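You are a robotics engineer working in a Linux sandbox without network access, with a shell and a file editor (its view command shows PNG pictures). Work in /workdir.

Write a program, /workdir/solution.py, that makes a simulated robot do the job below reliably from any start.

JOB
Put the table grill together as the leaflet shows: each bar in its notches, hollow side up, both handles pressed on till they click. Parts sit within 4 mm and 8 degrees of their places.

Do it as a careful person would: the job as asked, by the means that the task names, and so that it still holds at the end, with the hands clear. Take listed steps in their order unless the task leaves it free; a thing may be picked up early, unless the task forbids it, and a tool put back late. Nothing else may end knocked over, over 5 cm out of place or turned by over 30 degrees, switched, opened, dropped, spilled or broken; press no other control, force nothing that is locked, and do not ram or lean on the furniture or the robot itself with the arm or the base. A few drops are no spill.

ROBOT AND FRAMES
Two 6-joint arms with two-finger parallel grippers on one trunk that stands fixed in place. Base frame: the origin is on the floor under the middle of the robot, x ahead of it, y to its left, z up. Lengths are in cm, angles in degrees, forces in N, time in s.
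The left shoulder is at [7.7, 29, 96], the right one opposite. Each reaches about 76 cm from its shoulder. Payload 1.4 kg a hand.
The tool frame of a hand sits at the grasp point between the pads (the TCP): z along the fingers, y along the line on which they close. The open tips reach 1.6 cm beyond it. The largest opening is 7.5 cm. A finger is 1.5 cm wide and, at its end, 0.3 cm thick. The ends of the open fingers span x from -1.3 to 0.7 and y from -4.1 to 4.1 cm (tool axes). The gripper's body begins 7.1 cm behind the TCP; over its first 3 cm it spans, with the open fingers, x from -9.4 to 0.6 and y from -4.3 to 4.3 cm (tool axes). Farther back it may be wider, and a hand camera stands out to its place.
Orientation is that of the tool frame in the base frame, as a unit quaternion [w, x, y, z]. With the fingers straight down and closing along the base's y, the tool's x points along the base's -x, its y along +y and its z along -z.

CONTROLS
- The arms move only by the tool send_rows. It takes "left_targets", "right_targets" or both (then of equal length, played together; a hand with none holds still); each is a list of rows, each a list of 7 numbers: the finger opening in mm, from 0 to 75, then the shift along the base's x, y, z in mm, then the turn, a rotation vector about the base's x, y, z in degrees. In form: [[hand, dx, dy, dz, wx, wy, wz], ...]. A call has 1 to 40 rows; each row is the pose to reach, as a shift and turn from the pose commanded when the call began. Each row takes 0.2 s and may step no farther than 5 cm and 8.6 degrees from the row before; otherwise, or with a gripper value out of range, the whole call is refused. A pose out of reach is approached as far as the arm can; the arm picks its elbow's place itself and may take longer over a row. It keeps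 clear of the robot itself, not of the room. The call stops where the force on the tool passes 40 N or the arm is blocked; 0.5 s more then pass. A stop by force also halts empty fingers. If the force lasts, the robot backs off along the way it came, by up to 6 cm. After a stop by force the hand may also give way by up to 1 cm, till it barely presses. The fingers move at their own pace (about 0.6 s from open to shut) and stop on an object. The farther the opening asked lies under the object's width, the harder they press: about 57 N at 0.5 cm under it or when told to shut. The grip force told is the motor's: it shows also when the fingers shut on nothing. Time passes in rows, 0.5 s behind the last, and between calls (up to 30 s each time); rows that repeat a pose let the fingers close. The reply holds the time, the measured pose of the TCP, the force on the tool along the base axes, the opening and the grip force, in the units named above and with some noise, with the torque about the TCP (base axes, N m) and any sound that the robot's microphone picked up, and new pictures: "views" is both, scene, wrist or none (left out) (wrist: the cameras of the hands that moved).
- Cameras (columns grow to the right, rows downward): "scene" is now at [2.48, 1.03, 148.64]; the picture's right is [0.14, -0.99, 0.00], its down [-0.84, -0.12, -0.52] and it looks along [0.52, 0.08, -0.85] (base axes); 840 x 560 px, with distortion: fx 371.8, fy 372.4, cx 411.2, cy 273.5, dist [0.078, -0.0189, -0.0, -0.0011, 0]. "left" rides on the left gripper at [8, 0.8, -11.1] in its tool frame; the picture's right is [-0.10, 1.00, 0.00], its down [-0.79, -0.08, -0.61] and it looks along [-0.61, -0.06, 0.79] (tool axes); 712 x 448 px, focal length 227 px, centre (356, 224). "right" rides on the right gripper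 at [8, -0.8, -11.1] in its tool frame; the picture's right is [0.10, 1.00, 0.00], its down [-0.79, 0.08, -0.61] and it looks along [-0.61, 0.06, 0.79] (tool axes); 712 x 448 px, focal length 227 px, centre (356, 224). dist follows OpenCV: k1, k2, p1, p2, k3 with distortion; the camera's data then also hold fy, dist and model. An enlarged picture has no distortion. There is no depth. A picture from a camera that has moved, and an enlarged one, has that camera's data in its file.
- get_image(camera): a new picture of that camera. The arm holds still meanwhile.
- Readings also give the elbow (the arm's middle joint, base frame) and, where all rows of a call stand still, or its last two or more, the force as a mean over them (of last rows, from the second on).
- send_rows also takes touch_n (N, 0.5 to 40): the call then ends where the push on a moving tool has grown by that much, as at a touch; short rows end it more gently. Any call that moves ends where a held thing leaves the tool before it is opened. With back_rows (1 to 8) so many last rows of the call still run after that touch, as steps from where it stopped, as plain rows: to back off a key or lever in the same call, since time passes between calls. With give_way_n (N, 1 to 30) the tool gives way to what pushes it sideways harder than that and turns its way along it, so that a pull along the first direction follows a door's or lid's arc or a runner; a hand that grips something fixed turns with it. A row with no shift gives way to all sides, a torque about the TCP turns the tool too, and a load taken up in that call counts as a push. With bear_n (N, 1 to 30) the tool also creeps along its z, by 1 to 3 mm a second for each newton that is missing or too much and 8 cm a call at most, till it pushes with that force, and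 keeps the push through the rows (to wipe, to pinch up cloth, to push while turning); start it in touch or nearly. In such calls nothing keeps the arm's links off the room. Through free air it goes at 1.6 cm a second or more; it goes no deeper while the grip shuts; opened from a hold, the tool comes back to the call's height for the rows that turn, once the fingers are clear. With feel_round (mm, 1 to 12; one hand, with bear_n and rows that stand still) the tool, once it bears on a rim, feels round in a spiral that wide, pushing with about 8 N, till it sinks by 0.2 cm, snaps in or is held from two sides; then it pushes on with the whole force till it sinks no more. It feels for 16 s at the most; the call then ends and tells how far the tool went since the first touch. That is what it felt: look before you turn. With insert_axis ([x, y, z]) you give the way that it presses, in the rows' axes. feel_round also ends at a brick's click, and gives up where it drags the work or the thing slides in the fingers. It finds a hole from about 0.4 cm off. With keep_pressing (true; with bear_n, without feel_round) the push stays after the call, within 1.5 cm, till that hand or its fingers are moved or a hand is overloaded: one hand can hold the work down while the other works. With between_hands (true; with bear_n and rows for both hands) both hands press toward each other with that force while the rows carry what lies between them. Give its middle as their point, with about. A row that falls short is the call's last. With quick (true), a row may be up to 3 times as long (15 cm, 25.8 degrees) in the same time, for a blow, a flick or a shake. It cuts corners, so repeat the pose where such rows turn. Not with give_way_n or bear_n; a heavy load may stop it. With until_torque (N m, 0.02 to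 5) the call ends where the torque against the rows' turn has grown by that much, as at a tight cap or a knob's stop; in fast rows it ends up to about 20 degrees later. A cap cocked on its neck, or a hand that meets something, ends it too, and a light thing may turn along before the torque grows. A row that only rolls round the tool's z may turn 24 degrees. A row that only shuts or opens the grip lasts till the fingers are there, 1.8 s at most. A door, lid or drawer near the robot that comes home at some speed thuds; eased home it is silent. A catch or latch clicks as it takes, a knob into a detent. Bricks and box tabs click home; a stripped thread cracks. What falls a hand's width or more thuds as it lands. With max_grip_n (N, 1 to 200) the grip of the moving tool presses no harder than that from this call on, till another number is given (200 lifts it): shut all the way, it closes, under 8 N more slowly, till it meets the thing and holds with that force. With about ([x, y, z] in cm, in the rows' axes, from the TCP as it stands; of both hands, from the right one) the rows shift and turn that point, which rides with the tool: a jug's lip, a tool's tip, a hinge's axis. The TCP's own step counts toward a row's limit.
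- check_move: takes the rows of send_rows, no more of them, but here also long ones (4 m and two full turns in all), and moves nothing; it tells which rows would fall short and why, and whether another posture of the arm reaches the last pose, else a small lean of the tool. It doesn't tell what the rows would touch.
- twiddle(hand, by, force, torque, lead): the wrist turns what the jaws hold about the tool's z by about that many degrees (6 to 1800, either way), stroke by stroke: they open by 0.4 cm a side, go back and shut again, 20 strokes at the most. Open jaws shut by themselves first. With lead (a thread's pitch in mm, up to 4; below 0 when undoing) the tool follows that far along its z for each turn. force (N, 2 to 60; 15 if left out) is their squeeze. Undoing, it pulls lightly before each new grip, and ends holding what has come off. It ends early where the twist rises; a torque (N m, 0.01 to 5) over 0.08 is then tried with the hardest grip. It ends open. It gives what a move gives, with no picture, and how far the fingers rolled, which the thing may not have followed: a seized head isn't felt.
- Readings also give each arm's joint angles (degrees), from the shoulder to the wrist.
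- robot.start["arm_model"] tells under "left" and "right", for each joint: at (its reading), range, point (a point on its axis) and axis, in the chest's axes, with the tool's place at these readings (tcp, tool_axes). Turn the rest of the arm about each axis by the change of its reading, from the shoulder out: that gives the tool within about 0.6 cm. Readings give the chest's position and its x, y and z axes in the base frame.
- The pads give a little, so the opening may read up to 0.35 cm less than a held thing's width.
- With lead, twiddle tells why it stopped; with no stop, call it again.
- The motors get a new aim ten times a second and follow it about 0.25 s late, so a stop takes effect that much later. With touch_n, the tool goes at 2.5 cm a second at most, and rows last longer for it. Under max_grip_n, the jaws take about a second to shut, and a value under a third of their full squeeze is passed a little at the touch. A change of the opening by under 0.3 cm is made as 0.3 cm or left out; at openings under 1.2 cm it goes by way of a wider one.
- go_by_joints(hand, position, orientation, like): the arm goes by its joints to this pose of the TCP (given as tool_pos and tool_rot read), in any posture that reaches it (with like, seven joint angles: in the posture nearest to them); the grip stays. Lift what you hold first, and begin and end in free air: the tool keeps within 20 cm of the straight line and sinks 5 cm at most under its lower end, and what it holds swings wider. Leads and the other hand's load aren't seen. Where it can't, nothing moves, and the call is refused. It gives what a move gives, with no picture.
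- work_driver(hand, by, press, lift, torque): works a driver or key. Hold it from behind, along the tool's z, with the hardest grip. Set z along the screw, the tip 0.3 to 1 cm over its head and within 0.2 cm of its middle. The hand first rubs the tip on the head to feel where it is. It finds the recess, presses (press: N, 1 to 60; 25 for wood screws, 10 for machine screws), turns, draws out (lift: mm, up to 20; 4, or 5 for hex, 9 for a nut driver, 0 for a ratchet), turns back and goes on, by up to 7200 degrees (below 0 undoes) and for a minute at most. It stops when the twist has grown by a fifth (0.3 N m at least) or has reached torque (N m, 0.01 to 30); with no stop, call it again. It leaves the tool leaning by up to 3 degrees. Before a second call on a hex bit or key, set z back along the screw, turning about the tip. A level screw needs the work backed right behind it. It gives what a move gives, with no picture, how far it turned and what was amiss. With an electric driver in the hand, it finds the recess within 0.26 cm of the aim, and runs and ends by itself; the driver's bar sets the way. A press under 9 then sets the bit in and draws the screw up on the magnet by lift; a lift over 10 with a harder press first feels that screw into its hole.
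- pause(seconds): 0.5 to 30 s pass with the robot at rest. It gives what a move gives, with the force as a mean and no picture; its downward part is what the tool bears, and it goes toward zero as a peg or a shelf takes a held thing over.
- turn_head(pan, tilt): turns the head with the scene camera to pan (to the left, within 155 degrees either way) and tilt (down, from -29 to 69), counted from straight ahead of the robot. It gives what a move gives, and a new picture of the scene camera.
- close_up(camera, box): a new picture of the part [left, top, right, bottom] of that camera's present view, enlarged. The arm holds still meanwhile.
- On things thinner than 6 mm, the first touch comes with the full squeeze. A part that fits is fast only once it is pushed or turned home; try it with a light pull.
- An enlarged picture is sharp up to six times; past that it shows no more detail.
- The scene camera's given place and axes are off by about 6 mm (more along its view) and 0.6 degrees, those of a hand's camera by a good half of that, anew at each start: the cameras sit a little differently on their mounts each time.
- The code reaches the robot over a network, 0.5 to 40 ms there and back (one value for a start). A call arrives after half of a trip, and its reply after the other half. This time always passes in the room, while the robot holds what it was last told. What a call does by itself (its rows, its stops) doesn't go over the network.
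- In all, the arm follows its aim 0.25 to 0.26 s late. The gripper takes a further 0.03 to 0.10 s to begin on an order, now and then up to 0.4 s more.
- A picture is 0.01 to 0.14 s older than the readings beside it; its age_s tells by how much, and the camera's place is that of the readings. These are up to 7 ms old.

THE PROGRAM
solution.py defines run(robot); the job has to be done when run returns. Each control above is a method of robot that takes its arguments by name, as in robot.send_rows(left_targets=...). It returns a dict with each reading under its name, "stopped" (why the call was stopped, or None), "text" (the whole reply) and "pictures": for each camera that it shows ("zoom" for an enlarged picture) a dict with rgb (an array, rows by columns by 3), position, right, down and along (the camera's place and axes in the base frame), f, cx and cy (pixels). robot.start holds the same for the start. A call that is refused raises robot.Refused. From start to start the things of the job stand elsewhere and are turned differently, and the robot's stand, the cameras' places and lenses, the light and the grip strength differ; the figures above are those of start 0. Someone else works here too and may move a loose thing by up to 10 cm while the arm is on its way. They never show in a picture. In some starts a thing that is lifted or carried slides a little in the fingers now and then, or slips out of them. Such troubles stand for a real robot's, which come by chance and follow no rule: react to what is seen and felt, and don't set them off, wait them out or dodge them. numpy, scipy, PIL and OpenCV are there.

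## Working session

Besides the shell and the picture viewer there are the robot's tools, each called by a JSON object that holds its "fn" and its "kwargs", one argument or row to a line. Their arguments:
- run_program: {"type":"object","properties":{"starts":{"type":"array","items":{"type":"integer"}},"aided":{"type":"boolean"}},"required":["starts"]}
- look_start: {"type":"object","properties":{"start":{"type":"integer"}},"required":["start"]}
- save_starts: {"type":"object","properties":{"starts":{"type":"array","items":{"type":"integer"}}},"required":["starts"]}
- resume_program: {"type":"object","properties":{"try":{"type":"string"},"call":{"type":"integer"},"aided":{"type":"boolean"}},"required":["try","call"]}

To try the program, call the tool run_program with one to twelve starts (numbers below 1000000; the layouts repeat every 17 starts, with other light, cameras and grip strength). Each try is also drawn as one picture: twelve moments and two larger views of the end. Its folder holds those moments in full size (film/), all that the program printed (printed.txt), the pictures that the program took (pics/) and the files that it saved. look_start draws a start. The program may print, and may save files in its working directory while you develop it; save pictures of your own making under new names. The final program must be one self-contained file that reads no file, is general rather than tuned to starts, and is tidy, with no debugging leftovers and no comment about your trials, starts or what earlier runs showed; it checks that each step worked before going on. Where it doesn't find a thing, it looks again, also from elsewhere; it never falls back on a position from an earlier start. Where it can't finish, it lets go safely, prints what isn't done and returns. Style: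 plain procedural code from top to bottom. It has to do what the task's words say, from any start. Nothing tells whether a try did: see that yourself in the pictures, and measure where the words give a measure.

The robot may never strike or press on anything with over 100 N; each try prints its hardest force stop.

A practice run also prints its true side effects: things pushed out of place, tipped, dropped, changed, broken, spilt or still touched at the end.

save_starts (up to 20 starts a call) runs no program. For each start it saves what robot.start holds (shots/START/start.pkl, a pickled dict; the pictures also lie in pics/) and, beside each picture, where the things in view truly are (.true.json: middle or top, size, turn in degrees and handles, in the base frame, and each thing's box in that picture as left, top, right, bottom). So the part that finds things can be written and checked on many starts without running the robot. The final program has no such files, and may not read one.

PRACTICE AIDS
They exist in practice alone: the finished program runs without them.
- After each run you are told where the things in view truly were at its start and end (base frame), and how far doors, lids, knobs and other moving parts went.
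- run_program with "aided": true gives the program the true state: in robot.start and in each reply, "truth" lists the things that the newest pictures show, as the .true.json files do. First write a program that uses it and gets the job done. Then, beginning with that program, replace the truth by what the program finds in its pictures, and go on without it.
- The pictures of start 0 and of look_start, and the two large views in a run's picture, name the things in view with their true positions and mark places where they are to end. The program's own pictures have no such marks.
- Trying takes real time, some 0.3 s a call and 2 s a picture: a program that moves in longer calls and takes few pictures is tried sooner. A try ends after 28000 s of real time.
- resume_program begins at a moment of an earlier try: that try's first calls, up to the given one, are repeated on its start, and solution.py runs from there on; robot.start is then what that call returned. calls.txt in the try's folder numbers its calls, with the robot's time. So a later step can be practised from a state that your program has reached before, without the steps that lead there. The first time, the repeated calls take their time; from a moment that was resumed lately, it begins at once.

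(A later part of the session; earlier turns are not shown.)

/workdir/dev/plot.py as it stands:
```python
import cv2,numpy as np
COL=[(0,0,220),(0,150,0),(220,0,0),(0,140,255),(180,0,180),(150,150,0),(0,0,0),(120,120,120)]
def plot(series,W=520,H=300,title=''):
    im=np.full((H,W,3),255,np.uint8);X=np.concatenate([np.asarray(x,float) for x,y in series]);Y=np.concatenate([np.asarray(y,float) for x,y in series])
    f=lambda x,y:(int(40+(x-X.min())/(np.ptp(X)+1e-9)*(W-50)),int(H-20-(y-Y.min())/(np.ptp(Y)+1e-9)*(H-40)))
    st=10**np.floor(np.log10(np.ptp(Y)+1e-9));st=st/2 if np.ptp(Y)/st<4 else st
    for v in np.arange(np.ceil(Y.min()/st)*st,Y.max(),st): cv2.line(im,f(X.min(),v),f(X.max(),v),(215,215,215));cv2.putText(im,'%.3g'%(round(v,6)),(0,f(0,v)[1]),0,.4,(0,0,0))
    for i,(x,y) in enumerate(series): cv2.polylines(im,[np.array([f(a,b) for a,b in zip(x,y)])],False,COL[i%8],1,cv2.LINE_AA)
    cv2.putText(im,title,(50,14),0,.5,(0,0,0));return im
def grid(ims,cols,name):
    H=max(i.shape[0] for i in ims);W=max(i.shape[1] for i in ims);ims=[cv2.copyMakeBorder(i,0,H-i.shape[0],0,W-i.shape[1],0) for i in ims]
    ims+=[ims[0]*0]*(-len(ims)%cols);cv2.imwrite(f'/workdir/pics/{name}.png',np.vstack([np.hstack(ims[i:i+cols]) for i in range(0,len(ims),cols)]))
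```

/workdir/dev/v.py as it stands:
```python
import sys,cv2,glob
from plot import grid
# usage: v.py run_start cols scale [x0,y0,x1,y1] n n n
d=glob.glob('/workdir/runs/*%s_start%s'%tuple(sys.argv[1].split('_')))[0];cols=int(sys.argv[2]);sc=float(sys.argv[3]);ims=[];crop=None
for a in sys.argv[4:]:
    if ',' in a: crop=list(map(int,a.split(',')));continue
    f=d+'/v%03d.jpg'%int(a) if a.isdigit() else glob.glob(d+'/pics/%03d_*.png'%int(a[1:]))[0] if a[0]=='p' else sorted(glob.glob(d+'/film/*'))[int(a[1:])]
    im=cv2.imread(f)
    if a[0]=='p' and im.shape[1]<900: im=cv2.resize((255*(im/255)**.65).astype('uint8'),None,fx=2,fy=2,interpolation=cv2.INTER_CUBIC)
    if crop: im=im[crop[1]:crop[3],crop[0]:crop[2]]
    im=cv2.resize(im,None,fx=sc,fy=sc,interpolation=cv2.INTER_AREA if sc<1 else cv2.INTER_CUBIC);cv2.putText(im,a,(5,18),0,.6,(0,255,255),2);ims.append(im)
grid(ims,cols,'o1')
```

{"fn": "run_program", "kwargs": {
  "starts": [63,64,65,66,67,68,69,70,71,72,73,74]
}}

```text
start 63: the program ran to its end; ended at 830 s after 426 calls; force stops 0; side effects: none; picture: runs/034_start63/film.png
truly, at the start (base frame, cm): table grill middle [56.4, 4.8, 79.2], turned -94.0 degrees; ash pan middle [61.6, 33.7, 75.1], turned -94.0 degrees; coal grate middle [68.7, -30.1, 75.1], turned -80.0 degrees; grease cup middle [41.1, -10.3, 75.8], turned -82.0 degrees; grease gutter middle [31.6, 10.1, 74.8], turned 80.0 degrees; grill bar middle [41.5, 24.5, 75.0], turned -90.0 degrees; grill bar middle [42.5, 30.0, 75.0], turned -95.0 degrees; grill bar middle [40.4, 35.9, 75.0], turned -93.0 degrees; grill bar middle [48.5, -35.7, 75.0], turned 91.0 degrees; grill bar middle [43.4, -16.3, 75.0], turned -98.0 degrees; grill bar middle [43.2, -27.3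, 75.0], turned -66.0 degrees; wooden handle middle [46.1, 45.2, 75.5], turned 53.0 degrees; wooden handle middle [41.0, 1.6, 75.5], turned -69.0 degrees; long mixer tube middle [40.0, -42.0, 77.7], turned -90.0 degrees; short mixer tube middle [38.0, -50.0, 76.5], turned -90.0 degrees; long mixer tube middle [47.0, -47.0, 77.7], turned -90.0 degrees
truly, at the end (base frame, cm): table grill middle [56.4, 4.8, 79.2], turned -94.0 degrees; ash pan middle [58.8, 4.7, 79.0], turned -94.0 degrees; coal grate middle [59.0, 4.7, 81.5], turned -94.0 degrees; grease cup middle [48.5, 5.4, 78.8], turned -19.0 degrees; grease gutter middle [49.7, 5.2, 82.0], turned 87.0 degrees; grill bar middle [58.7, 6.5, 84.1], turned -94.0 degrees; grill bar middle [59.0, 10.1, 84.1], turned -94.0 degrees; grill bar middle [59.2, 13.7, 84.1], turned -94.0 degrees; grill bar middle [58.1, -4.3, 84.1], turned 86.0 degrees; grill bar middle [58.5, 2.9, 84.1], turned -94.0 degrees; grill bar middle [58.4, -0.7, 84.1], turned -94.0 degrees; wooden handle middle [59.7, 19.0, 83.7], turned 96.0 degrees; wooden handle middle [57.9, -9.6, 83.7], turned -124.0 degrees; brass jet middle [38.0, -58.0, 75.1], turned -90.0 degrees; short mixer tube middle [38.0, -50.0, 76.5], turned -90.0 degrees; brass jet middle [38.0, -64.0, 75.1], turned -90.0 degrees
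the right arm stopped in row 20 (right hand): the arm was blocked; the commanded pose is now the measured one

start 64: the program ran to its end; ended at 1091 s after 555 calls; force stops 0; side effects: none; picture: runs/034_start64/film.png
truly, at the start (base frame, cm): table grill middle [60.0, 0.0, 79.2], turned -90.0 degrees; ash pan middle [65.6, 27.9, 75.1], turned -83.0 degrees; coal grate middle [77.3, -31.8, 75.1], turned 88.0 degrees; grease cup middle [54.3, -38.9, 75.8], turned 134.0 degrees; grease gutter middle [38.3, -4.1, 74.8], turned -96.0 degrees; grill bar middle [45.9, 20.0, 75.0], turned -86.0 degrees; grill bar middle [44.5, 28.0, 75.0], turned -98.0 degrees; grill bar middle [50.7, 41.5, 75.0], turned -92.0 degrees; grill bar middle [44.4, -20.3, 75.0], turned -87.0 degrees; grill bar middle [46.2, -24.7, 75.0], turned -88.0 degrees; grill bar middle [53.8, -31.0, 75.0], turned -90.0 degrees; wooden handle middle [45.1, -1.4, 75.5], turned -167.0 degrees; wooden handle middle [37.8, 12.3, 75.5], turned -130.0 degrees; long mixer tube middle [45.0, -47.0, 77.7], turned -90.0 degrees
truly, at the end (base frame, cm): table grill middle [60.0, 0.0, 79.2], turned -90.0 degrees; ash pan middle [62.4, 0.0, 79.0], turned -91.0 degrees; coal grate middle [62.6, 0.0, 81.5], turned 90.0 degrees; grease cup middle [52.1, -0.1, 78.8], turned 129.0 degrees; grease gutter middle [53.2, -0.1, 82.0], turned -91.0 degrees; grill bar middle [62.3, 1.8, 84.1], turned -90.0 degrees; grill bar middle [62.3, 5.4, 84.1], turned -90.0 degrees; grill bar middle [62.3, 9.0, 84.1], turned -90.0 degrees; grill bar middle [62.4, -1.8, 84.1], turned -90.0 degrees; grill bar middle [62.4, -5.4, 84.1], turned -90.0 degrees; grill bar middle [62.3, -9.0, 84.1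], turned -90.0 degrees; wooden handle middle [62.5, -14.3, 83.7], turned -123.0 degrees; wooden handle middle [62.5, 14.3, 83.7], turned 131.0 degrees; short mixer tube middle [43.0, -55.0, 76.5], turned -90.0 degrees; brass jet middle [43.0, -63.0, 75.1], turned -90.0 degrees; brass jet middle [43.0, -69.0, 75.1], turned -90.0 degrees
the gutter does not sit as it should

start 65: the program ran to its end; ended at 999 s after 501 calls; force stops 0; side effects: none; picture: runs/034_start65/film.png
truly, at the start (base frame, cm): table grill middle [59.5, 14.4, 79.2], turned -90.0 degrees; ash pan middle [67.5, 45.1, 75.1], turned -92.0 degrees; coal grate middle [77.8, -13.9, 75.1], turned 173.0 degrees; grease cup middle [44.8, 11.7, 75.8], turned 9.0 degrees; grease gutter middle [38.6, 15.1, 74.8], turned -91.0 degrees; grill bar middle [46.4, 53.1, 75.0], turned 117.0 degrees; grill bar middle [46.6, 40.1, 75.0], turned -86.0 degrees; grill bar middle [46.5, 44.5, 75.0], turned -90.0 degrees; grill bar middle [49.5, -5.8, 75.0], turned -91.0 degrees; grill bar middle [55.3, -14.2, 75.0], turned -89.0 degrees; grill bar middle [53.4, -24.2, 75.0], turned -99.0 degrees; wooden handle middle [45.0, 33.7, 75.5], turned 174.0 degrees; wooden handle middle [39.7, 0.2, 75.5], turned 173.0 degrees; short mixer tube middle [43.0, -40.0, 76.5], turned -90.0 degrees; long mixer tube middle [45.0, -32.0, 77.7], turned -90.0 degrees; brass jet middle [43.0, -48.0, 75.1], turned -90.0 degrees
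truly, at the end (base frame, cm): table grill middle [59.5, 14.4, 79.2], turned -90.0 degrees; ash pan middle [62.0, 14.4, 79.0], turned -90.0 degrees; coal grate middle [62.0, 14.4, 81.5], turned -89.0 degrees; grease cup middle [51.6, 14.3, 78.8], turned 26.0 degrees; grease gutter middle [52.7, 14.3, 82.0], turned -89.0 degrees; grill bar middle [61.7, 23.4, 84.1], turned 90.0 degrees; grill bar middle [61.8, 16.2, 84.1], turned -90.0 degrees; grill bar middle [61.8, 19.8, 84.1], turned -90.0 degrees; grill bar middle [61.9, 12.6, 84.1], turned -90.0 degrees; grill bar middle [61.8, 9.0, 84.1], turned 90.0 degrees; grill bar middle [62.0, 5.4, 84.1], turned -90.0 degrees; wooden handle middle [61.9, 28.7, 83.7], turned 129.0 degrees; wooden handle middle [62.1, 0.1, 83.7], turned -131.0 degrees; brass jet middle [43.0, -60.0, 75.1], turned -90.0 degrees; brass jet middle [43.0, -54.0, 75.1], turned -90.0 degrees; brass jet middle [43.0, -48.0, 75.1], turned -90.0 degrees
the right arm stopped in row 20 (right hand): the arm was blocked; the commanded pose is now the measured one

start 66: the program ran to its end; ended at 971 s after 473 calls; force stops 0; side effects: none; picture: runs/034_start66/film.png
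truly, at the start (base frame, cm): table grill middle [56.9, 4.4, 79.2], turned -90.0 degrees; ash pan middle [62.3, 34.1, 75.1], turned -89.0 degrees; coal grate middle [69.0, -29.7, 75.1], turned -178.0 degrees; grease cup middle [40.7, -6.9, 75.8], turned 102.0 degrees; grease gutter middle [31.6, 5.5, 74.8], turned -93.0 degrees; grill bar middle [41.5, 24.5, 75.0], turned -90.0 degrees; grill bar middle [44.9, 31.6, 75.0], turned -90.0 degrees; grill bar middle [43.9, 42.0, 75.0], turned 131.0 degrees; grill bar middle [39.1, -15.2, 75.0], turned -91.0 degrees; grill bar middle [43.7, -23.4, 75.0], turned -87.0 degrees; grill bar middle [40.6, -31.5, 75.0], turned -104.0 degrees; wooden handle middle [39.8, 14.5, 75.5], turned -77.0 degrees; wooden handle middle [39.5, 4.5, 75.5], turned -27.0 degrees; long mixer tube middle [40.0, -42.0, 77.7], turned -90.0 degrees; long mixer tube middle [47.0, -47.0, 77.7], turned -90.0 degrees; short mixer tube middle [38.0, -50.0, 76.5], turned -90.0 degrees
truly, at the end (base frame, cm): table grill middle [56.9, 4.4, 79.2], turned -90.0 degrees; ash pan middle [59.3, 4.4, 79.0], turned -90.0 degrees; coal grate middle [59.3, 4.5, 81.5], turned -90.0 degrees; grease cup middle [49.0, 4.4, 78.8], turned 178.0 degrees; grease gutter middle [50.1, 4.5, 82.0], turned -90.0 degrees; grill bar middle [59.2, 6.2, 84.1], turned -90.0 degrees; grill bar middle [59.1, 9.8, 84.1], turned -90.0 degrees; grill bar middle [59.1, 13.4, 84.1], turned 90.0 degrees; grill bar middle [59.2, 2.6, 84.1], turned -90.0 degrees; grill bar middle [59.3, -1.0, 84.1], turned -90.0 degrees; grill bar middle [59.2, -4.6, 84.1], turned -90.0 degrees; wooden handle middle [59.3, 18.7, 83.7], turned 103.0 degrees; wooden handle middle [59.4, -9.9, 83.7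], turned -120.0 degrees; brass jet middle [38.0, -64.0, 75.1], turned -90.0 degrees; brass jet middle [38.0, -58.0, 75.1], turned -90.0 degrees; short mixer tube middle [38.0, -50.0, 76.5], turned -90.0 degrees
the right hand camera does not show what it should

start 67: the program ran to its end; ended at 832 s after 421 calls; force stops 0; side effects: none; picture: runs/034_start67/film.png
truly, at the start (base frame, cm): table grill middle [54.9, 9.3, 79.2], turned -89.0 degrees; ash pan middle [60.6, 43.4, 75.1], turned -97.0 degrees; coal grate middle [66.0, -24.9, 75.1], turned 34.0 degrees; grease cup middle [40.0, 16.4, 75.8], turned -66.0 degrees; grease gutter middle [31.5, 8.0, 74.8], turned -91.0 degrees; grill bar middle [44.4, 29.1, 75.0], turned -90.0 degrees; grill bar middle [39.3, 33.1, 75.0], turned -89.0 degrees; grill bar middle [42.2, 45.5, 75.0], turned -27.0 degrees; grill bar middle [41.5, -9.5, 75.0], turned -90.0 degrees; grill bar middle [39.9, -16.3, 75.0], turned -98.0 degrees; grill bar middle [40.4, -28.1, 75.0], turned 86.0 degrees; wooden handle middle [32.8, 39.8, 75.5], turned 178.0 degrees; wooden handle middle [39.3, -3.1, 75.5], turned 93.0 degrees; long mixer tube middle [40.0, -37.0, 77.7], turned -90.0 degrees; short mixer tube middle [38.0, -45.0, 76.5], turned -90.0 degrees
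truly, at the end (base frame, cm): table grill middle [54.9, 9.3, 79.2], turned -89.0 degrees; ash pan middle [57.4, 9.4, 79.0], turned -89.0 degrees; coal grate middle [57.1, 9.3, 81.5], turned 91.0 degrees; grease cup middle [47.0, 9.3, 78.8], turned -43.0 degrees; grease gutter middle [48.2, 9.0, 82.0], turned -89.0 degrees; grill bar middle [57.1, 11.2, 84.1], turned -89.0 degrees; grill bar middle [57.0, 14.8, 84.1], turned -89.0 degrees; grill bar middle [56.9, 18.4, 84.1], turned -89.0 degrees; grill bar middle [57.3, 7.6, 84.1], turned -89.0 degrees; grill bar middle [57.3, 4.0, 84.1], turned -89.0 degrees; grill bar middle [57.3, 0.4, 84.1], turned 91.0 degrees; wooden handle middle [57.1, 23.7, 83.7], turned 132.0 degrees; wooden handle middle [57.6, -4.9, 83.7], turned -86.0 degrees; brass jet middle [38.0, -59.0, 75.1], turned -90.0 degrees; brass jet middle [38.0, -53.0, 75.1], turned -90.0 degrees; brass jet middle [38.0, -65.0, 75.1], turned -90.0 degrees
the cup is no longer where it was

start 68: the program ran to its end; ended at 926 s after 457 calls; force stops 0; side effects: none; picture: runs/034_start68/film.png
truly, at the start (base frame, cm): table grill middle [55.8, 4.5, 79.2], turned -89.0 degrees; ash pan middle [64.8, 32.4, 75.1], turned -94.0 degrees; coal grate middle [67.1, -30.3, 75.1], turned 149.0 degrees; grease cup middle [39.5, -35.7, 75.8], turned -177.0 degrees; grease gutter middle [33.0, 4.3, 74.8], turned -88.0 degrees; grill bar middle [41.5, 24.5, 75.0], turned -90.0 degrees; grill bar middle [41.2, 29.9, 75.0], turned -95.0 degrees; grill bar middle [42.1, 41.7, 75.0], turned -127.0 degrees; grill bar middle [41.1, -15.0, 75.0], turned -89.0 degrees; grill bar middle [41.3, -22.3, 75.0], turned -78.0 degrees; grill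 bar middle [41.1, -2.6, 75.0], turned -9.0 degrees; wooden handle middle [32.5, 18.7, 75.5], turned -87.0 degrees; wooden handle middle [39.5, 12.1, 75.5], turned 17.0 degrees; long mixer tube middle [40.0, -42.0, 77.7], turned -90.0 degrees; long mixer tube middle [47.0, -47.0, 77.7], turned -90.0 degrees; short mixer tube middle [38.0, -50.0, 76.5], turned -90.0 degrees
truly, at the end (base frame, cm): table grill middle [55.8, 4.5, 79.2], turned -89.0 degrees; ash pan middle [58.3, 4.4, 79.0], turned -89.0 degrees; coal grate middle [58.1, 4.5, 81.5], turned 90.0 degrees; grease cup middle [47.9, 4.4, 78.8], turned -104.0 degrees; grease gutter middle [48.9, 4.4, 82.0], turned -89.0 degrees; grill bar middle [58.1, 6.3, 84.1], turned -89.0 degrees; grill bar middle [58.1, 9.9, 84.1], turned -89.0 degrees; grill bar middle [58.0, 13.5, 84.1], turned -89.0 degrees; grill bar middle [58.1, -0.9, 84.1], turned -89.0 degrees; grill bar middle [58.2, -4.5, 84.1], turned -89.0 degrees; grill bar middle [58.2, 2.7, 84.1], turned -89.0 degrees; wooden handle middle [58.1, 18.8, 83.7], turned 128.0 degrees; wooden handle middle [58.4, -9.8, 83.7], turned -89.0 degrees; brass jet middle [38.0, -58.0, 75.1], turned -90.0 degrees; brass jet middle [38.0, -64.0, 75.1], turned -90.0 degrees; short mixer tube middle [38.0, -50.0, 76.5], turned -90.0 degrees
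the grate is no longer where it was
the bar slipped out of the fingers

start 69: the program ran to its end; ended at 938 s after 468 calls; force stops 0; side effects: none; picture: runs/034_start69/film.png
truly, at the start (base frame, cm): table grill middle [56.7, 10.3, 79.2], turned -88.0 degrees; ash pan middle [61.0, 40.4, 75.1], turned -85.0 degrees; coal grate middle [65.1, -22.0, 75.1], turned -68.0 degrees; grease cup middle [41.3, 2.7, 75.8], turned -82.0 degrees; grease gutter middle [34.6, 4.8, 74.8], turned -93.0 degrees; grill bar middle [42.5, 30.0, 75.0], turned -90.0 degrees; grill bar middle [43.2, 35.0, 75.0], turned -87.0 degrees; grill bar middle [42.4, 44.5, 75.0], turned 111.0 degrees; grill bar middle [42.2, -10.4, 75.0], turned -88.0 degrees; grill bar middle [40.2, -17.9, 75.0], turned -102.0 degrees; grill bar middle [43.5, -30.9, 75.0], turned 93.0 degrees; wooden handle middle [38.4, 22.0, 75.5], turned -87.0 degrees; wooden handle middle [40.8, 13.8, 75.5], turned 120.0 degrees; long mixer tube middle [40.0, -37.0, 77.7], turned -90.0 degrees
truly, at the end (base frame, cm): table grill middle [56.7, 10.3, 79.2], turned -88.0 degrees; ash pan middle [59.1, 10.3, 79.0], turned -88.0 degrees; coal grate middle [59.1, 10.4, 81.5], turned -88.0 degrees; grease cup middle [48.8, 10.1, 78.8], turned 10.0 degrees; grease gutter middle [49.9, 10.1, 82.0], turned -88.0 degrees; grill bar middle [58.9, 12.2, 84.1], turned -88.0 degrees; grill bar middle [58.7, 15.8, 84.1], turned -88.0 degrees; grill bar middle [58.6, 19.4, 84.1], turned 92.0 degrees; grill bar middle [59.0, 8.6, 84.1], turned -88.0 degrees; grill bar middle [59.2, 5.0, 84.1], turned -88.0 degrees; grill bar middle [59.3, 1.4, 84.1], turned 92.0 degrees; wooden handle middle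 [58.6, 24.7, 83.7], turned 130.0 degrees; wooden handle middle [59.7, -3.9, 83.7], turned -125.0 degrees; brass jet middle [38.0, -59.0, 75.1], turned -90.0 degrees; brass jet middle [38.0, -53.0, 75.1], turned -90.0 degrees; brass jet middle [38.0, -65.0, 75.1], turned -90.0 degrees
the pan is no longer where it was

start 70: the program ran to its end; ended at 1024 s after 511 calls; force stops 0; side effects: none; picture: runs/034_start70/film.png
truly, at the start (base frame, cm): table grill middle [63.4, 4.5, 79.2], turned -91.0 degrees; ash pan middle [66.0, 37.4, 75.1], turned -75.0 degrees; coal grate middle [77.0, -26.0, 75.1], turned 119.0 degrees; grease cup middle [45.5, -6.2, 75.8], turned -111.0 degrees; grease gutter middle [39.1, -0.1, 74.8], turned -87.0 degrees; grill bar middle [44.9, 24.9, 75.0], turned -96.0 degrees; grill bar middle [46.5, 29.5, 75.0], turned -90.0 degrees; grill bar middle [49.5, 42.1, 75.0], turned -25.0 degrees; grill bar middle [46.3, -14.6, 75.0], turned -90.0 degrees; grill bar middle [53.8, -23.0, 75.0], turned -77.0 degrees; grill bar middle [48.8, -35.3, 75.0], turned -90.0 degrees; wooden handle middle [38.6, 35.1, 75.5], turned -180.0 degrees; wooden handle middle [45.6, 2.9, 75.5], turned -57.0 degrees; long mixer tube middle [45.0, -42.0, 77.7], turned -90.0 degrees
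truly, at the end (base frame, cm): table grill middle [63.4, 4.5, 79.2], turned -91.0 degrees; ash pan middle [65.8, 4.5, 79.0], turned -91.0 degrees; coal grate middle [65.8, 4.5, 81.5], turned 90.0 degrees; grease cup middle [55.5, 4.6, 78.8], turned -76.0 degrees; grease gutter middle [56.6, 4.7, 82.0], turned -91.0 degrees; grill bar middle [65.8, 6.3, 84.1], turned -91.0 degrees; grill bar middle [65.8, 9.9, 84.1], turned -91.0 degrees; grill bar middle [65.7, 13.5, 84.1], turned -91.0 degrees; grill bar middle [65.6, -0.9, 84.1], turned -91.0 degrees; grill bar middle [65.7, 2.7, 84.1], turned -91.0 degrees; grill bar middle [65.5, -4.5, 84.1], turned -91.0 degrees; wooden handle middle [66.0, 18.8, 83.7], turned 132.0 degrees; wooden handle middle [65.7, -9.8, 83.7], turned -141.0 degrees; brass jet middle [43.0, -58.0, 75.1], turned -90.0 degrees; brass jet middle [43.0, -64.0, 75.1], turned -90.0 degrees; short mixer tube middle [43.0, -50.0, 76.5], turned -90.0 degrees

start 71: the program ran to its end; ended at 905 s after 461 calls; force stops 0; side effects: none; picture: runs/034_start71/film.png
truly, at the start (base frame, cm): table grill middle [60.0, -5.0, 79.2], turned -90.0 degrees; ash pan middle [66.7, 25.1, 75.1], turned -91.0 degrees; coal grate middle [69.5, -39.3, 75.1], turned -124.0 degrees; grease cup middle [43.7, -15.5, 75.8], turned -47.0 degrees; grease gutter middle [37.7, -8.2, 74.8], turned -92.0 degrees; grill bar middle [48.4, 14.7, 75.0], turned -91.0 degrees; grill bar middle [46.0, 21.6, 75.0], turned -79.0 degrees; grill bar middle [48.2, 33.4, 75.0], turned -122.0 degrees; grill bar middle [44.3, -24.2, 75.0], turned -87.0 degrees; grill bar middle [44.2, -29.5, 75.0], turned -86.0 degrees; grill bar middle [45.8, -37.5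, 75.0], turned -102.0 degrees; wooden handle middle [44.3, 8.2, 75.5], turned -150.0 degrees; wooden handle middle [43.6, -2.6, 75.5], turned 82.0 degrees; long mixer tube middle [45.0, -52.0, 77.7], turned -90.0 degrees; short mixer tube middle [43.0, -60.0, 76.5], turned -90.0 degrees; long mixer tube middle [52.0, -57.0, 77.7], turned -90.0 degrees
truly, at the end (base frame, cm): table grill middle [60.0, -5.0, 79.2], turned -90.0 degrees; ash pan middle [62.7, -5.0, 79.0], turned -90.0 degrees; coal grate middle [62.5, -5.1, 81.5], turned -90.0 degrees; grease cup middle [52.1, -5.1, 78.8], turned -44.0 degrees; grease gutter middle [53.3, -5.1, 82.0], turned -91.0 degrees; grill bar middle [62.3, -3.2, 84.1], turned -90.0 degrees; grill bar middle [62.3, 0.4, 84.1], turned -90.0 degrees; grill bar middle [62.3, 4.0, 84.1], turned -90.0 degrees; grill bar middle [62.3, -6.8, 84.1], turned -90.0 degrees; grill bar middle [62.3, -10.4, 84.1], turned -90.0 degrees; grill bar middle [62.3, -14.0, 84.1], turned -90.0 degrees; wooden handle middle [62.5, 9.3, 83.7], turned 135.0 degrees; wooden handle middle [62.5, -19.3, 83.7], turned -97.0 degrees; short mixer tube middle [43.0, -60.0, 76.5], turned -90.0 degrees; long mixer tube middle [45.0, -52.0, 77.7], turned -90.0 degrees; brass jet middle [43.0, -68.0, 75.1], turned -90.0 degrees
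the left arm stopped in row 15 (left hand): the arm was blocked; the commanded pose is now the measured one

start 72: the program ran to its end; ended at 1404 s after 675 calls; force stops 0; side effects: none; picture: runs/034_start72/film.png
truly, at the start (base frame, cm): table grill middle [60.1, 15.0, 79.2], turned -87.0 degrees; ash pan middle [66.2, 51.2, 75.1], turned -102.0 degrees; coal grate middle [74.1, -18.7, 75.1], turned -157.0 degrees; grease cup middle [44.8, 3.4, 75.8], turned 11.0 degrees; grease gutter middle [37.7, 11.2, 74.8], turned -82.0 degrees; grill bar middle [49.9, 35.2, 75.0], turned -93.0 degrees; grill bar middle [44.5, 42.5, 75.0], turned -84.0 degrees; grill bar middle [43.7, 49.0, 75.0], turned 84.0 degrees; grill bar middle [45.4, -5.1, 75.0], turned -95.0 degrees; grill bar middle [46.2, -10.5, 75.0], turned -97.0 degrees; grill bar middle [46.8, -22.1, 75.0], turned 125.0 degrees; wooden handle middle [41.2, 26.6, 75.5], turned 120.0 degrees; wooden handle middle [36.2, 34.5, 75.5], turned 80.0 degrees; long mixer tube middle [45.0, -32.0, 77.7], turned -90.0 degrees; short mixer tube middle [43.0, -40.0, 76.5], turned -90.0 degrees; long mixer tube middle [52.0, -37.0, 77.7], turned -90.0 degrees
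truly, at the end (base frame, cm): table grill middle [60.1, 15.0, 79.2], turned -87.0 degrees; ash pan middle [62.7, 15.1, 79.0], turned -87.0 degrees; coal grate middle [62.6, 15.2, 81.5], turned -87.0 degrees; grease cup middle [52.3, 14.7, 78.8], turned 40.0 degrees; grease gutter middle [53.3, 14.6, 82.0], turned -87.0 degrees; grill bar middle [62.4, 16.9, 84.1], turned -87.0 degrees; grill bar middle [62.2, 20.5, 84.1], turned 93.0 degrees; grill bar middle [61.9, 24.1, 84.1], turned 93.0 degrees; grill bar middle [62.8, 9.7, 84.1], turned -87.0 degrees; grill bar middle [62.9, 6.1, 84.1], turned -87.0 degrees; grill bar middle [62.5, 13.3, 84.1], turned 93.0 degrees; wooden handle middle [63.4, 0.9, 83.7], turned -156.0 degrees; wooden handle middle [61.8, 29.4, 83.7], turned 133.0 degrees; brass jet middle [43.0, -60.0, 75.1], turned -90.0 degrees; brass jet middle [43.0, -54.0, 75.1], turned -90.0 degrees; brass jet middle [43.0, -48.0, 75.1], turned -90.0 degrees
the pan slipped out of the fingers
the left hand camera does not show what it should
the pan slipped out of the fingers
the cup does not sit as it should
the bar slipped out of the fingers
the bar slipped out of the fingers

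start 73: the program ran to its end; ended at 1169 s after 590 calls; force stops 0; side effects: none; picture: runs/034_start73/film.png
truly, at the start (base frame, cm): table grill middle [61.5, -0.8, 79.2], turned -89.0 degrees; ash pan middle [65.7, 32.8, 75.1], turned 84.0 degrees; coal grate middle [77.8, -32.0, 75.1], turned -116.0 degrees; grease cup middle [45.7, -30.1, 75.8], turned -177.0 degrees; grease gutter middle [36.5, -1.2, 74.8], turned -89.0 degrees; grill bar middle [45.7, 20.6, 75.0], turned -92.0 degrees; grill bar middle [47.5, 25.8, 75.0], turned -94.0 degrees; grill bar middle [44.5, 32.9, 75.0], turned 101.0 degrees; grill bar middle [46.8, -20.2, 75.0], turned -90.0 degrees; grill bar middle [47.7, -24.1, 75.0], turned -88.0 degrees; grill bar middle [56.7, -39.6, 75.0], turned -159.0 degrees; wooden handle middle [44.6, 4.2, 75.5], turned -19.0 degrees; wooden handle middle [45.5, -5.5, 75.5], turned -116.0 degrees; long mixer tube middle [45.0, -47.0, 77.7], turned -90.0 degrees
truly, at the end (base frame, cm): table grill middle [61.5, -0.8, 79.2], turned -89.0 degrees; ash pan middle [63.9, -0.7, 79.0], turned 90.0 degrees; coal grate middle [64.0, -0.6, 81.5], turned -90.0 degrees; grease cup middle [53.7, -1.0, 78.8], turned -118.0 degrees; grease gutter middle [54.6, -1.0, 82.0], turned -89.0 degrees; grill bar middle [63.7, 1.0, 84.1], turned -89.0 degrees; grill bar middle [63.8, 4.6, 84.1], turned -89.0 degrees; grill bar middle [63.6, 8.2, 84.1], turned 91.0 degrees; grill bar middle [63.8, -2.6, 84.1], turned -89.0 degrees; grill bar middle [63.9, -6.2, 84.1], turned -89.0 degrees; grill bar middle [63.9, -9.8, 84.1], turned -89.0 degrees; wooden handle middle [63.7, 13.5, 83.7], turned 97.0 degrees; wooden handle middle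 [64.1, -15.1, 83.7], turned -65.0 degrees; short mixer tube middle [43.0, -55.0, 76.5], turned -90.0 degrees; brass jet middle [43.0, -63.0, 75.1], turned -90.0 degrees; long mixer tube middle [45.0, -47.0, 77.7], turned -90.0 degrees
the gutter slipped out of the fingers
the handle slipped out of the fingers

start 74: the program ran to its end; ended at 308 s after 140 calls; force stops 0; side effects: none; picture: runs/034_start74/film.png
truly, at the start (base frame, cm): table grill middle [58.3, 0.2, 79.2], turned -93.0 degrees; ash pan middle [63.7, 27.8, 75.1], turned -91.0 degrees; coal grate middle [78.3, -31.7, 75.1], turned 117.0 degrees; grease cup middle [60.5, -27.8, 75.8], turned 170.0 degrees; grease gutter middle [36.0, 1.9, 74.8], turned -89.0 degrees; grill bar middle [46.5, 19.5, 75.0], turned -90.0 degrees; grill bar middle [46.3, 24.5, 75.0], turned -89.0 degrees; grill bar middle [53.4, 40.8, 75.0], turned 80.0 degrees; grill bar middle [47.7, -19.9, 75.0], turned -96.0 degrees; grill bar middle [46.5, -24.5, 75.0], turned -90.0 degrees; grill bar middle [42.5, -36.6, 75.0], turned -124.0 degrees; wooden handle middle [42.5, -13.3, 75.5], turned 52.0 degrees; wooden handle middle [41.7, 13.5, 75.5], turned 169.0 degrees; long mixer tube middle [45.0, -47.0, 77.7], turned -90.0 degrees; short mixer tube middle [43.0, -55.0, 76.5], turned -90.0 degrees; brass jet middle [43.0, -63.0, 75.1], turned -90.0 degrees
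truly, at the end (base frame, cm): table grill middle [58.3, 0.2, 79.2], turned -93.0 degrees; ash pan middle [60.6, 0.2, 79.0], turned -93.0 degrees; coal grate middle [78.3, -31.7, 75.1], turned 117.0 degrees; grease cup middle [60.5, -27.8, 75.8], turned 170.0 degrees; grease gutter middle [36.0, 1.9, 74.8], turned -89.0 degrees; grill bar middle [46.5, 19.5, 75.0], turned -90.0 degrees; grill bar middle [46.3, 24.5, 75.0], turned -89.0 degrees; grill bar middle [53.4, 40.8, 75.0], turned 80.0 degrees; grill bar middle [47.7, -19.9, 75.0], turned -96.0 degrees; grill bar middle [46.5, -24.5, 75.0], turned -90.0 degrees; grill bar middle [42.5, -36.6, 75.0], turned -124.0 degrees; wooden handle middle [42.5, -13.3, 75.5], turned 52.0 degrees; wooden handle middle [41.7, 13.5, 75.5], turned 169.0 degrees; short mixer tube middle [43.0, -55.0, 76.5], turned -90.0 degrees; brass jet middle [43.0, -63.0, 75.1], turned -90.0 degrees; brass jet middle [43.0, -69.0, 75.1], turned -90.0 degrees
the pan does not sit as it should
the pan is no longer where it was
the pan is no longer where it was
the pan is no longer where it was
the pan is no longer where it was
the pan is no longer where it was
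the pan is no longer where it was
not done: the pan of step 1 is not in its place
not done: the grate of step 2 is not in its place
not done: the cup of step 3 is not in its place
not done: the gutter of step 4 is not in its place
not done: the bar of step 5 is not in its place
not done: the bar of step 6 is not in its place
not done: the bar of step 7 is not in its place
not done: the bar of step 8 is not in its place
not done: the bar of step 9 is not in its place
not done: the bar of step 10 is not in its place
not done: the handle of step 11 is not in its place
not done: the handle of step 12 is not in its place
```

```bash
cd /workdir && cat dev/lg.sh; grep -v glide runs/034_start74/log.txt | cut -c1-190 | sed -n 1,110p
```

```text
#!/bin/bash
# lg.sh run_start slotregex [pattern]
d=$(ls -d /workdir/runs/*${1%_*}_start${1#*_}); awk -v s="=== slot ($2) " '/=== slot/{on=($0~s)} on' $d/log.txt | cut -c11- | grep -E "${3:-===|PLAN|LOAD|PRINT|##|fingers|SITS|PUSH|ACCESS|FACE|LETGO}" | sed -E 's/ +/ /g; s/\[ /[/g' | cut -c1-150
  14    3   v005 fit grill 1 0.77 1607 [ 1.17 -0.59 -1.02 -0.08  0.64 -3.18]
  14    3   v005 fit grill 1 0.77 1604 [ 0.68  0.16 -1.03 -0.05  0.63  1.82]
  15    3   v005 fit grill 1 0.32 1560 [-2.72  0.36 -0.66  1.03 -2.54 -0.3 ]
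  23    3 table gri(59,-1,-3) cup(59,-29,2) han(41,-14,-38 r89) pan(62,27,-2) han(40,13,-101 r89) bar(46,-20,173) gut(34,1,91) bar(45,24,0) bar(45,-25,-0) bar(41,-37,146) bar(45,19,-0) gra(7
  24    3 === slot 0 pan call 5
  36   18    travel (44.0 11.7 96.0 y-10 t15 l0) [ 0.05 -0.05  0.11 -0.14 -0.15 -0.26] q [26. 30. 71. 65. 94. 15.] L13.8:2.0
  39   18   v008 fit x 1 0.81 115 [ 0.06 -0.06 -0.28  0.09  0.05  0.  ]
  40   18   v008 fit grill 13 0.79 4457 [ 1.61  0.39  0.19  1.05 -0.58 -0.41]
  40   18    locate [-1.68 -0.49 -0.23 -1.05  0.58  0.41] err [ 0.3  -0.34  0.43  0.04 -0.99  0.98 -1.27 -0.05 -0.27]
  49   27    travel (19.3 59.9 101.2 y65 t15 l-1) [-0.01  0.11  0.12  0.2  -0.14  0.26] q [-65.  10.  85.  70.  90.  -0.] L13.8:2.0
  58   37    travel (44.0 -12.3 96.0 y10 t15 l0) [-0.5  -0.17 -0.02 -0.11  0.65  0.19] q [25. 30. 71. 64. 94. 15.] L13.8:2.0
  61   37   v014 fit x 1 0.77 117 [ 0.21  0.09 -0.48 -0.16  0.    0.05]
  61   37   v014 fit grill 13 0.76 4376 [ 1.34  0.83  0.06  2.03 -1.84 -0.7 ]
  61   37    locate [-1.65 -1.04 -0.42 -2.03  1.84  0.7 ] err [ 0.05 -0.03  0.7   1.78  0.87 -0.89 -0.81 -0.34 -0.06]
  71   47    travel (18.6 -59.9 101.1 y-64 t13 l-1) [ 0.09 -0.45  0.1  -0.75 -0.17 -0.1 ] q [-65.  10.  86.  70.  90.   0.] L13.8:2.0
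  75   47   INSPECT 18 pan [62.3  27.25 74.02] roll 0 -> -0 None -0:245 -0:244 -0:243
  75   47 PLAN pan 1.5 left (61.9 27.3 76.1 y-1 t44 l0) (58.8 -0.6 80.0 y-3 t44 l0) 
  84   56    travel (59.9 27.3 81.1 y-1 t44 l0) [ 0.25  0.    0.33  0.17 -0.72 -0.29] q [ 3. 44. 92.  1. 92.  1.] L13.8:2.0
  87   56   v021 fit grill 13 0.72 2528 [ 0.04 -0.49 -0.03  0.09 -0.13  0.09]
  87   56    locate [-0.05  0.47 -0.   -0.09  0.13 -0.09] err [ 0.06  0.17 -0.04  0.12 -1.28  0.81 -1.45  0.27 -0.06]
  87   56   v021 fit pan 1 0.75 710 [-0.04 -0.03  0.08  0.25  0.24  0.22]
  87   56   v021 fit pan 1 0.75 706 [-0.04 -0.03  0.08  0.25  0.23  0.22]
  88   56   v021 fit pan 1 0.75 707 [-0.05 -0.04  0.08  0.35  0.25  0.36]
  93   59   v023 fit grill 13 0.73 2364 [-0.06  0.07 -0.01 -0.01  0.03  0.26]
  93   59    locate [ 0.05 -0.13  0.01  0.01 -0.03 -0.26] err [ 0.12  0.16 -0.05  0.11 -1.41  0.66 -1.4   0.22 -0.07]
  93   59   v023 fit pan 1 0.73 862 [ 0.   -0.01 -0.   -0.12  0.15 -0.18]
  93   59   v023 fit pan 1 0.73 879 [-0.   -0.01 -0.   -0.11  0.16 -0.13]
  94   59   v023 fit pan 1 0.73 881 [-0.   -0.01 -0.   -0.13  0.18 -0.18]
 101   65   fingers 0 4.92 58.6
 106   67   v029 fit grill 12 0.73 1479 [-0.    0.   -0.06  0.09 -0.15  0.12]
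 106   67    locate [-0.01 -0.04  0.03 -0.09  0.15 -0.12] err [ 0.12  0.13 -0.06  0.29 -1.55  0.64 -1.36  0.23 -0.03]
 106   67   v029 fit pan 1 0.79 865 [ 0.03 -0.   -0.03  0.15 -0.06 -0.41]
 107   67   v029 fit pan 1 0.79 865 [ 0.03  0.01 -0.03  0.13 -0.02 -0.42]
 107   67   LOAD 29 est [ 1.25 27.92  2.16] tilt 1 slid 0.0 0
 120   75    travel (58.5 -0.6 88.2 y-3 t44 l0) [ 0.16  0.19  0.04 -0.36 -0.32  0.07] q [ 34.  60.  44.  36. 113.  22.] L13.5:1.7 L15.0:2.0
 122   75   v032 fit grill 1 0.67 1171 [-0.18  0.07  0.25 -0.6  -0.1   0.09]
 122   75    locate [ 0.17 -0.06 -0.29  0.6   0.1  -0.09] err [ 0.01  0.42  0.17  0.03 -1.34  0.17 -1.25 -0.05  0.06]
 122   75   v032 fit pan 1 0.78 860 [ 0.01 -0.01  0.01  0.1  -0.14  0.04]
 122   75   v032 fit pan 1 0.78 860 [ 0.01 -0.01  0.01  0.15 -0.14  0.06]
 122   75   LOAD 32 est [-0.29 -0.23 11.75] tilt 1 slid 0.0 0
 130   79   v035 fit grill 1 0.75 1269 [-0.06 -0.13  0.18  0.01  0.32  0.  ]
 130   79    locate [ 0.07  0.12 -0.11 -0.01 -0.32 -0.  ] err [-0.01  0.55  0.23 -0.49 -1.22  0.04 -1.31  0.09  0.02]
 130   79   LOAD 35 est [0.32 0.06 7.4 ] tilt 1 slid 0.0 0
 146   91   PUSH 1.5 [59.27 -0.66 78.33] [-0.23  0.16 -0.15] 
 146   91   LOWER True pan [0. 0.] [-0.12  0.09  0.29 -0.29  1.31 -0.1 ]
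 146   91   LETGO pan [59.04 -0.5  78.19]
 149   92   fingers 7 7.04 0.0
 154   95   v046 fit grill 1 0.69 1171 [ 0.03  0.01 -0.25  0.07  0.07 -0.06]
 154   95    locate [-0.02  0.01  0.27 -0.07 -0.07  0.06] err [-0.02  0.38  0.14 -0.31 -1.2   0.1  -1.33  0.08  0.09]
 154   95   v046 fit pan 1 0.80 400 [-0.35  0.12  0.16  0.04 -0.52 -0.57]
 155   95   v046 fit pan 1 0.80 403 [-0.36  0.12  0.15  0.08 -0.36 -0.69]
 155   95   v046 fit pan 1 0.81 411 [-0.36  0.13  0.19 -0.23 -1.51 -0.46]
 155   95   SITS False 46 pan est [-0.36  0.1   4.06] tilt 1 0.80 0.80 0.81
 155   95 PRINT the pan does not sit as it should
 166  106    travel (19.2 60.4 101.3 y65 t15 l-1) [ 0.02  0.2   0.09  0.17 -0.17  0.29] q [-65.  10.  85.  70.  90.  -0.] L13.8:2.0
 178  109   v054 fit grill 1 0.77 1491 [ 0.09 -0.25 -0.96 -0.18  0.44  0.03]
 179  109   v054 fit grill 1 0.77 1489 [ 0.76  0.15 -0.96 -0.19  0.44  1.83]
 179  109   v054 fit grill 1 0.31 1379 [ 0.12 -0.13 -0.84 -0.4  -1.38 -0.36]
 179  109   v054 fit pan 1 0.82 268 [ 0.01  0.01 -0.01 -0.01 -0.17  0.26]
 180  109   v054 fit pan 1 0.82 265 [ 0.01  0.01 -0.    0.01 -0.2   0.26]
 180  109   v054 fit pan 1 0.82 286 [-0.18  0.01  0.25  0.88 -1.38  1.24]
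 194  109 table gri(59,-1,-3) cup(59,-29,-1) han(41,-14,-38 r89) han(40,13,79 r89) bar(46,-21,173) gut(34,1,91) bar(45,19,-0) bar(45,24,1) bar(45,-25,-0) bar(41,-37,146) bar(52,40,170) gra(7
 194  109 === slot 0 pan call 54
 194  109 PLAN pan 1.5 right (58.5 -0.7 80.1 y-3 t45 l0) (58.9 -0.8 80.0 y-3 t44 l0) 
 207  125    travel (56.5 -0.6 85.1 y-3 t45 l0) [-0.03 -0.1  -0.44 -0.22  0.39  0.07] q [ 35.  53.  62.  24. 115.  31.] L13.8:2.0
 210  125   v058 fit grill 13 0.73 1957 [-0.26  0.44  0.14  0.39 -0.29 -0.16]
 210  125    locate [ 0.25 -0.42 -0.21 -0.39  0.29  0.16] err [-0.43 -0.04  0.84  1.83  0.6  -1.55 -0.72 -0.3  -0.17]
 210  125   v058 fit pan 1 0.86 124 [ 0.17 -0.    0.02 -0.05 -0.08  0.29]
 211  125   v058 fit pan 1 0.85 128 [ 0.12  0.03  0.03 -0.04 -0.13  0.34]
 211  125   v058 fit pan 1 0.84 148 [-0.3   0.04  0.38 -0.32  2.12 -0.94]
 218  129   v061 fit grill 13 0.73 1788 [-0.03 -0.    0.03  0.01 -0.04 -0.1 ]
 218  129    locate [ 0.03  0.03 -0.04 -0.01  0.04  0.1 ] err [-0.43 -0.02  0.84  1.82  0.52 -1.62 -0.68 -0.3  -0.19]
 218  129   v061 fit pan 1 0.00 0 [0. 0. 0. 0. 0. 0.]
 218  129   v061 fit pan 1 0.00 0 [0. 0. 0. 0. 0. 0.]
 218  129   v061 fit pan 1 0.00 0 [0. 0. 0. 0. 0. 0.]
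 218  129 PRINT the pan is no longer where it was
 228  141    travel (18.5 -59.9 100.9 y-64 t12 l-1) [ 0.11  0.14 -0.02  0.06  0.12 -0.07] q [-65.  10.  85.  70.  90.  -0.] L13.8:2.0
 238  143   v069 fit grill 1 0.77 1451 [-0.11  0.52 -0.99  0.04  0.43  0.  ]
 238  143   v069 fit grill 1 0.77 1446 [ 0.9   0.17 -0.99  0.04  0.44  1.83]
 238  143   v069 fit grill 1 0.33 1332 [ 1.13  0.57 -2.44  0.75 -2.06  3.66]
 238  143   v069 fit pan 1 0.83 260 [-0.15  0.01 -0.   -0.04 -0.18 -0.48]
 238  143   v069 fit pan 1 0.83 262 [-0.15  0.   -0.   -0.04 -0.16 -0.32]
 238  143   v069 fit pan 1 0.84 258 [-0.05  0.   -0.13 -0.14 -1.06 -0.44]
 242  143 table gri(59,-0,-3) cup(59,-28,1) bar(46,-20,173) han(41,-14,-38 r89) han(40,13,79 r89) gut(34,2,91) bar(45,24,0) bar(45,19,-0) bar(41,-37,146) gra(76,-32,27) bar(45,-25,-0) bar(52
 242  143 === slot 0 pan call 69
 242  143 PLAN pan 1.5 left (58.4 -0.2 80.2 y-4 t45 l0) (58.7 -0.3 80.0 y-3 t44 l0) 
 256  158    travel (56.4 -0.0 85.2 y-4 t45 l0) [-0.16  0.1  -0.43  0.41  0.59 -0.09] q [ 34.  52.  65.  21. 112.  23.] L13.8:2.0
 258  158   v073 fit grill 13 0.77 1883 [-0.04 -0.33  0.21 -0.07  0.15 -0.23]
 258  158    locate [ 0.05  0.38 -0.18  0.07 -0.15  0.23] err [-0.02  0.35  0.6  -0.79 -0.95  0.17 -1.28  0.38  0.06]
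 258  158   v073 fit pan 1 0.84 102 [ 0.12 -0.7   0.01  0.05 -0.04 -0.74]
 258  158   v073 fit pan 1 0.84 111 [ 0.16 -0.1   0.01  0.1  -0.08 -0.68]
 258  158   v073 fit pan 1 0.83 133 [ 0.11 -0.13  0.22  1.11  1.94  1.84]
 264  161   v075 fit grill 13 0.76 1779 [ 0.02  0.08 -0.02 -0.04 -0.09  0.32]
 264  161    locate [-0.04 -0.16 -0.01  0.04  0.09 -0.32] err [ 0.04  0.31  0.62 -0.74 -1.13 -0.02 -1.25  0.3   0.05]
 264  161   v075 fit pan 1 0.00 0 [0. 0. 0. 0. 0. 0.]
 264  161   v075 fit pan 1 0.00 0 [0. 0. 0. 0. 0. 0.]
 264  161   v075 fit pan 1 0.00 0 [0. 0. 0. 0. 0. 0.]
 264  161 PRINT the pan is no longer where it was
 277  173    travel (19.3 60.6 101.1 y65 t15 l-1) [ 0.12 -0.02  0.03  0.03  0.05  0.16] q [-65.  10.  85.  70.  90.  -0.] L13.8:2.0
 287  175   v083 fit grill 1 0.77 1619 [ 0.03 -0.27 -1.   -0.09  0.51 -0.01]
 288  175   v083 fit grill 1 0.77 1614 [ 0.93  0.15 -1.01 -0.09  0.51  1.82]
 288  175   v083 fit grill 1 0.35 1474 [-0.85  0.62 -3.06 -0.63  1.34  5.14]
 289  175   v083 fit pan 1 0.83 291 [-0.11  0.71 -0.02 -0.03 -0.12  0.84]
 289  175   v083 fit pan 1 0.83 290 [-0.11  0.71 -0.02 -0.06 -0.13  0.94]
 290  175   v083 fit pan 1 0.84 286 [ 0.08  0.69 -0.24 -0.31 -0.83  0.72]
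 294  175 table gri(59,-1,-3) cup(59,-28,0) han(41,-14,-37 r89) bar(46,-20,173) gut(34,1,91) bar(45,24,0) han(40,13,79 r89) bar(45,-25,-0) bar(45,19,-0) gra(76,-32,27) bar(41,-37,146) bar(52
 295  175 === slot 0 pan call 83
 295  175 PLAN pan 1.5 right (58.4 -0.4 80.2 y-4 t45 l0) (58.8 -0.6 80.0 y-3 t44 l0) 
 310  191    travel (56.4 -0.3 85.2 y-4 t45 l0) [-0.1  -0.19 -0.14  0.05  0.02  0.03] q [ 36.  54.  61.  24. 116.  32.] L13.8:2.0
 312  191   v087 fit grill 13 0.72 1974 [ 0.13 -0.22  0.03  0.07  0.11  0.04]
```

```bash
cd /workdir/dev && python v.py 034_74 2 0.6 46 58 61 75
```

```text
(no output)
```

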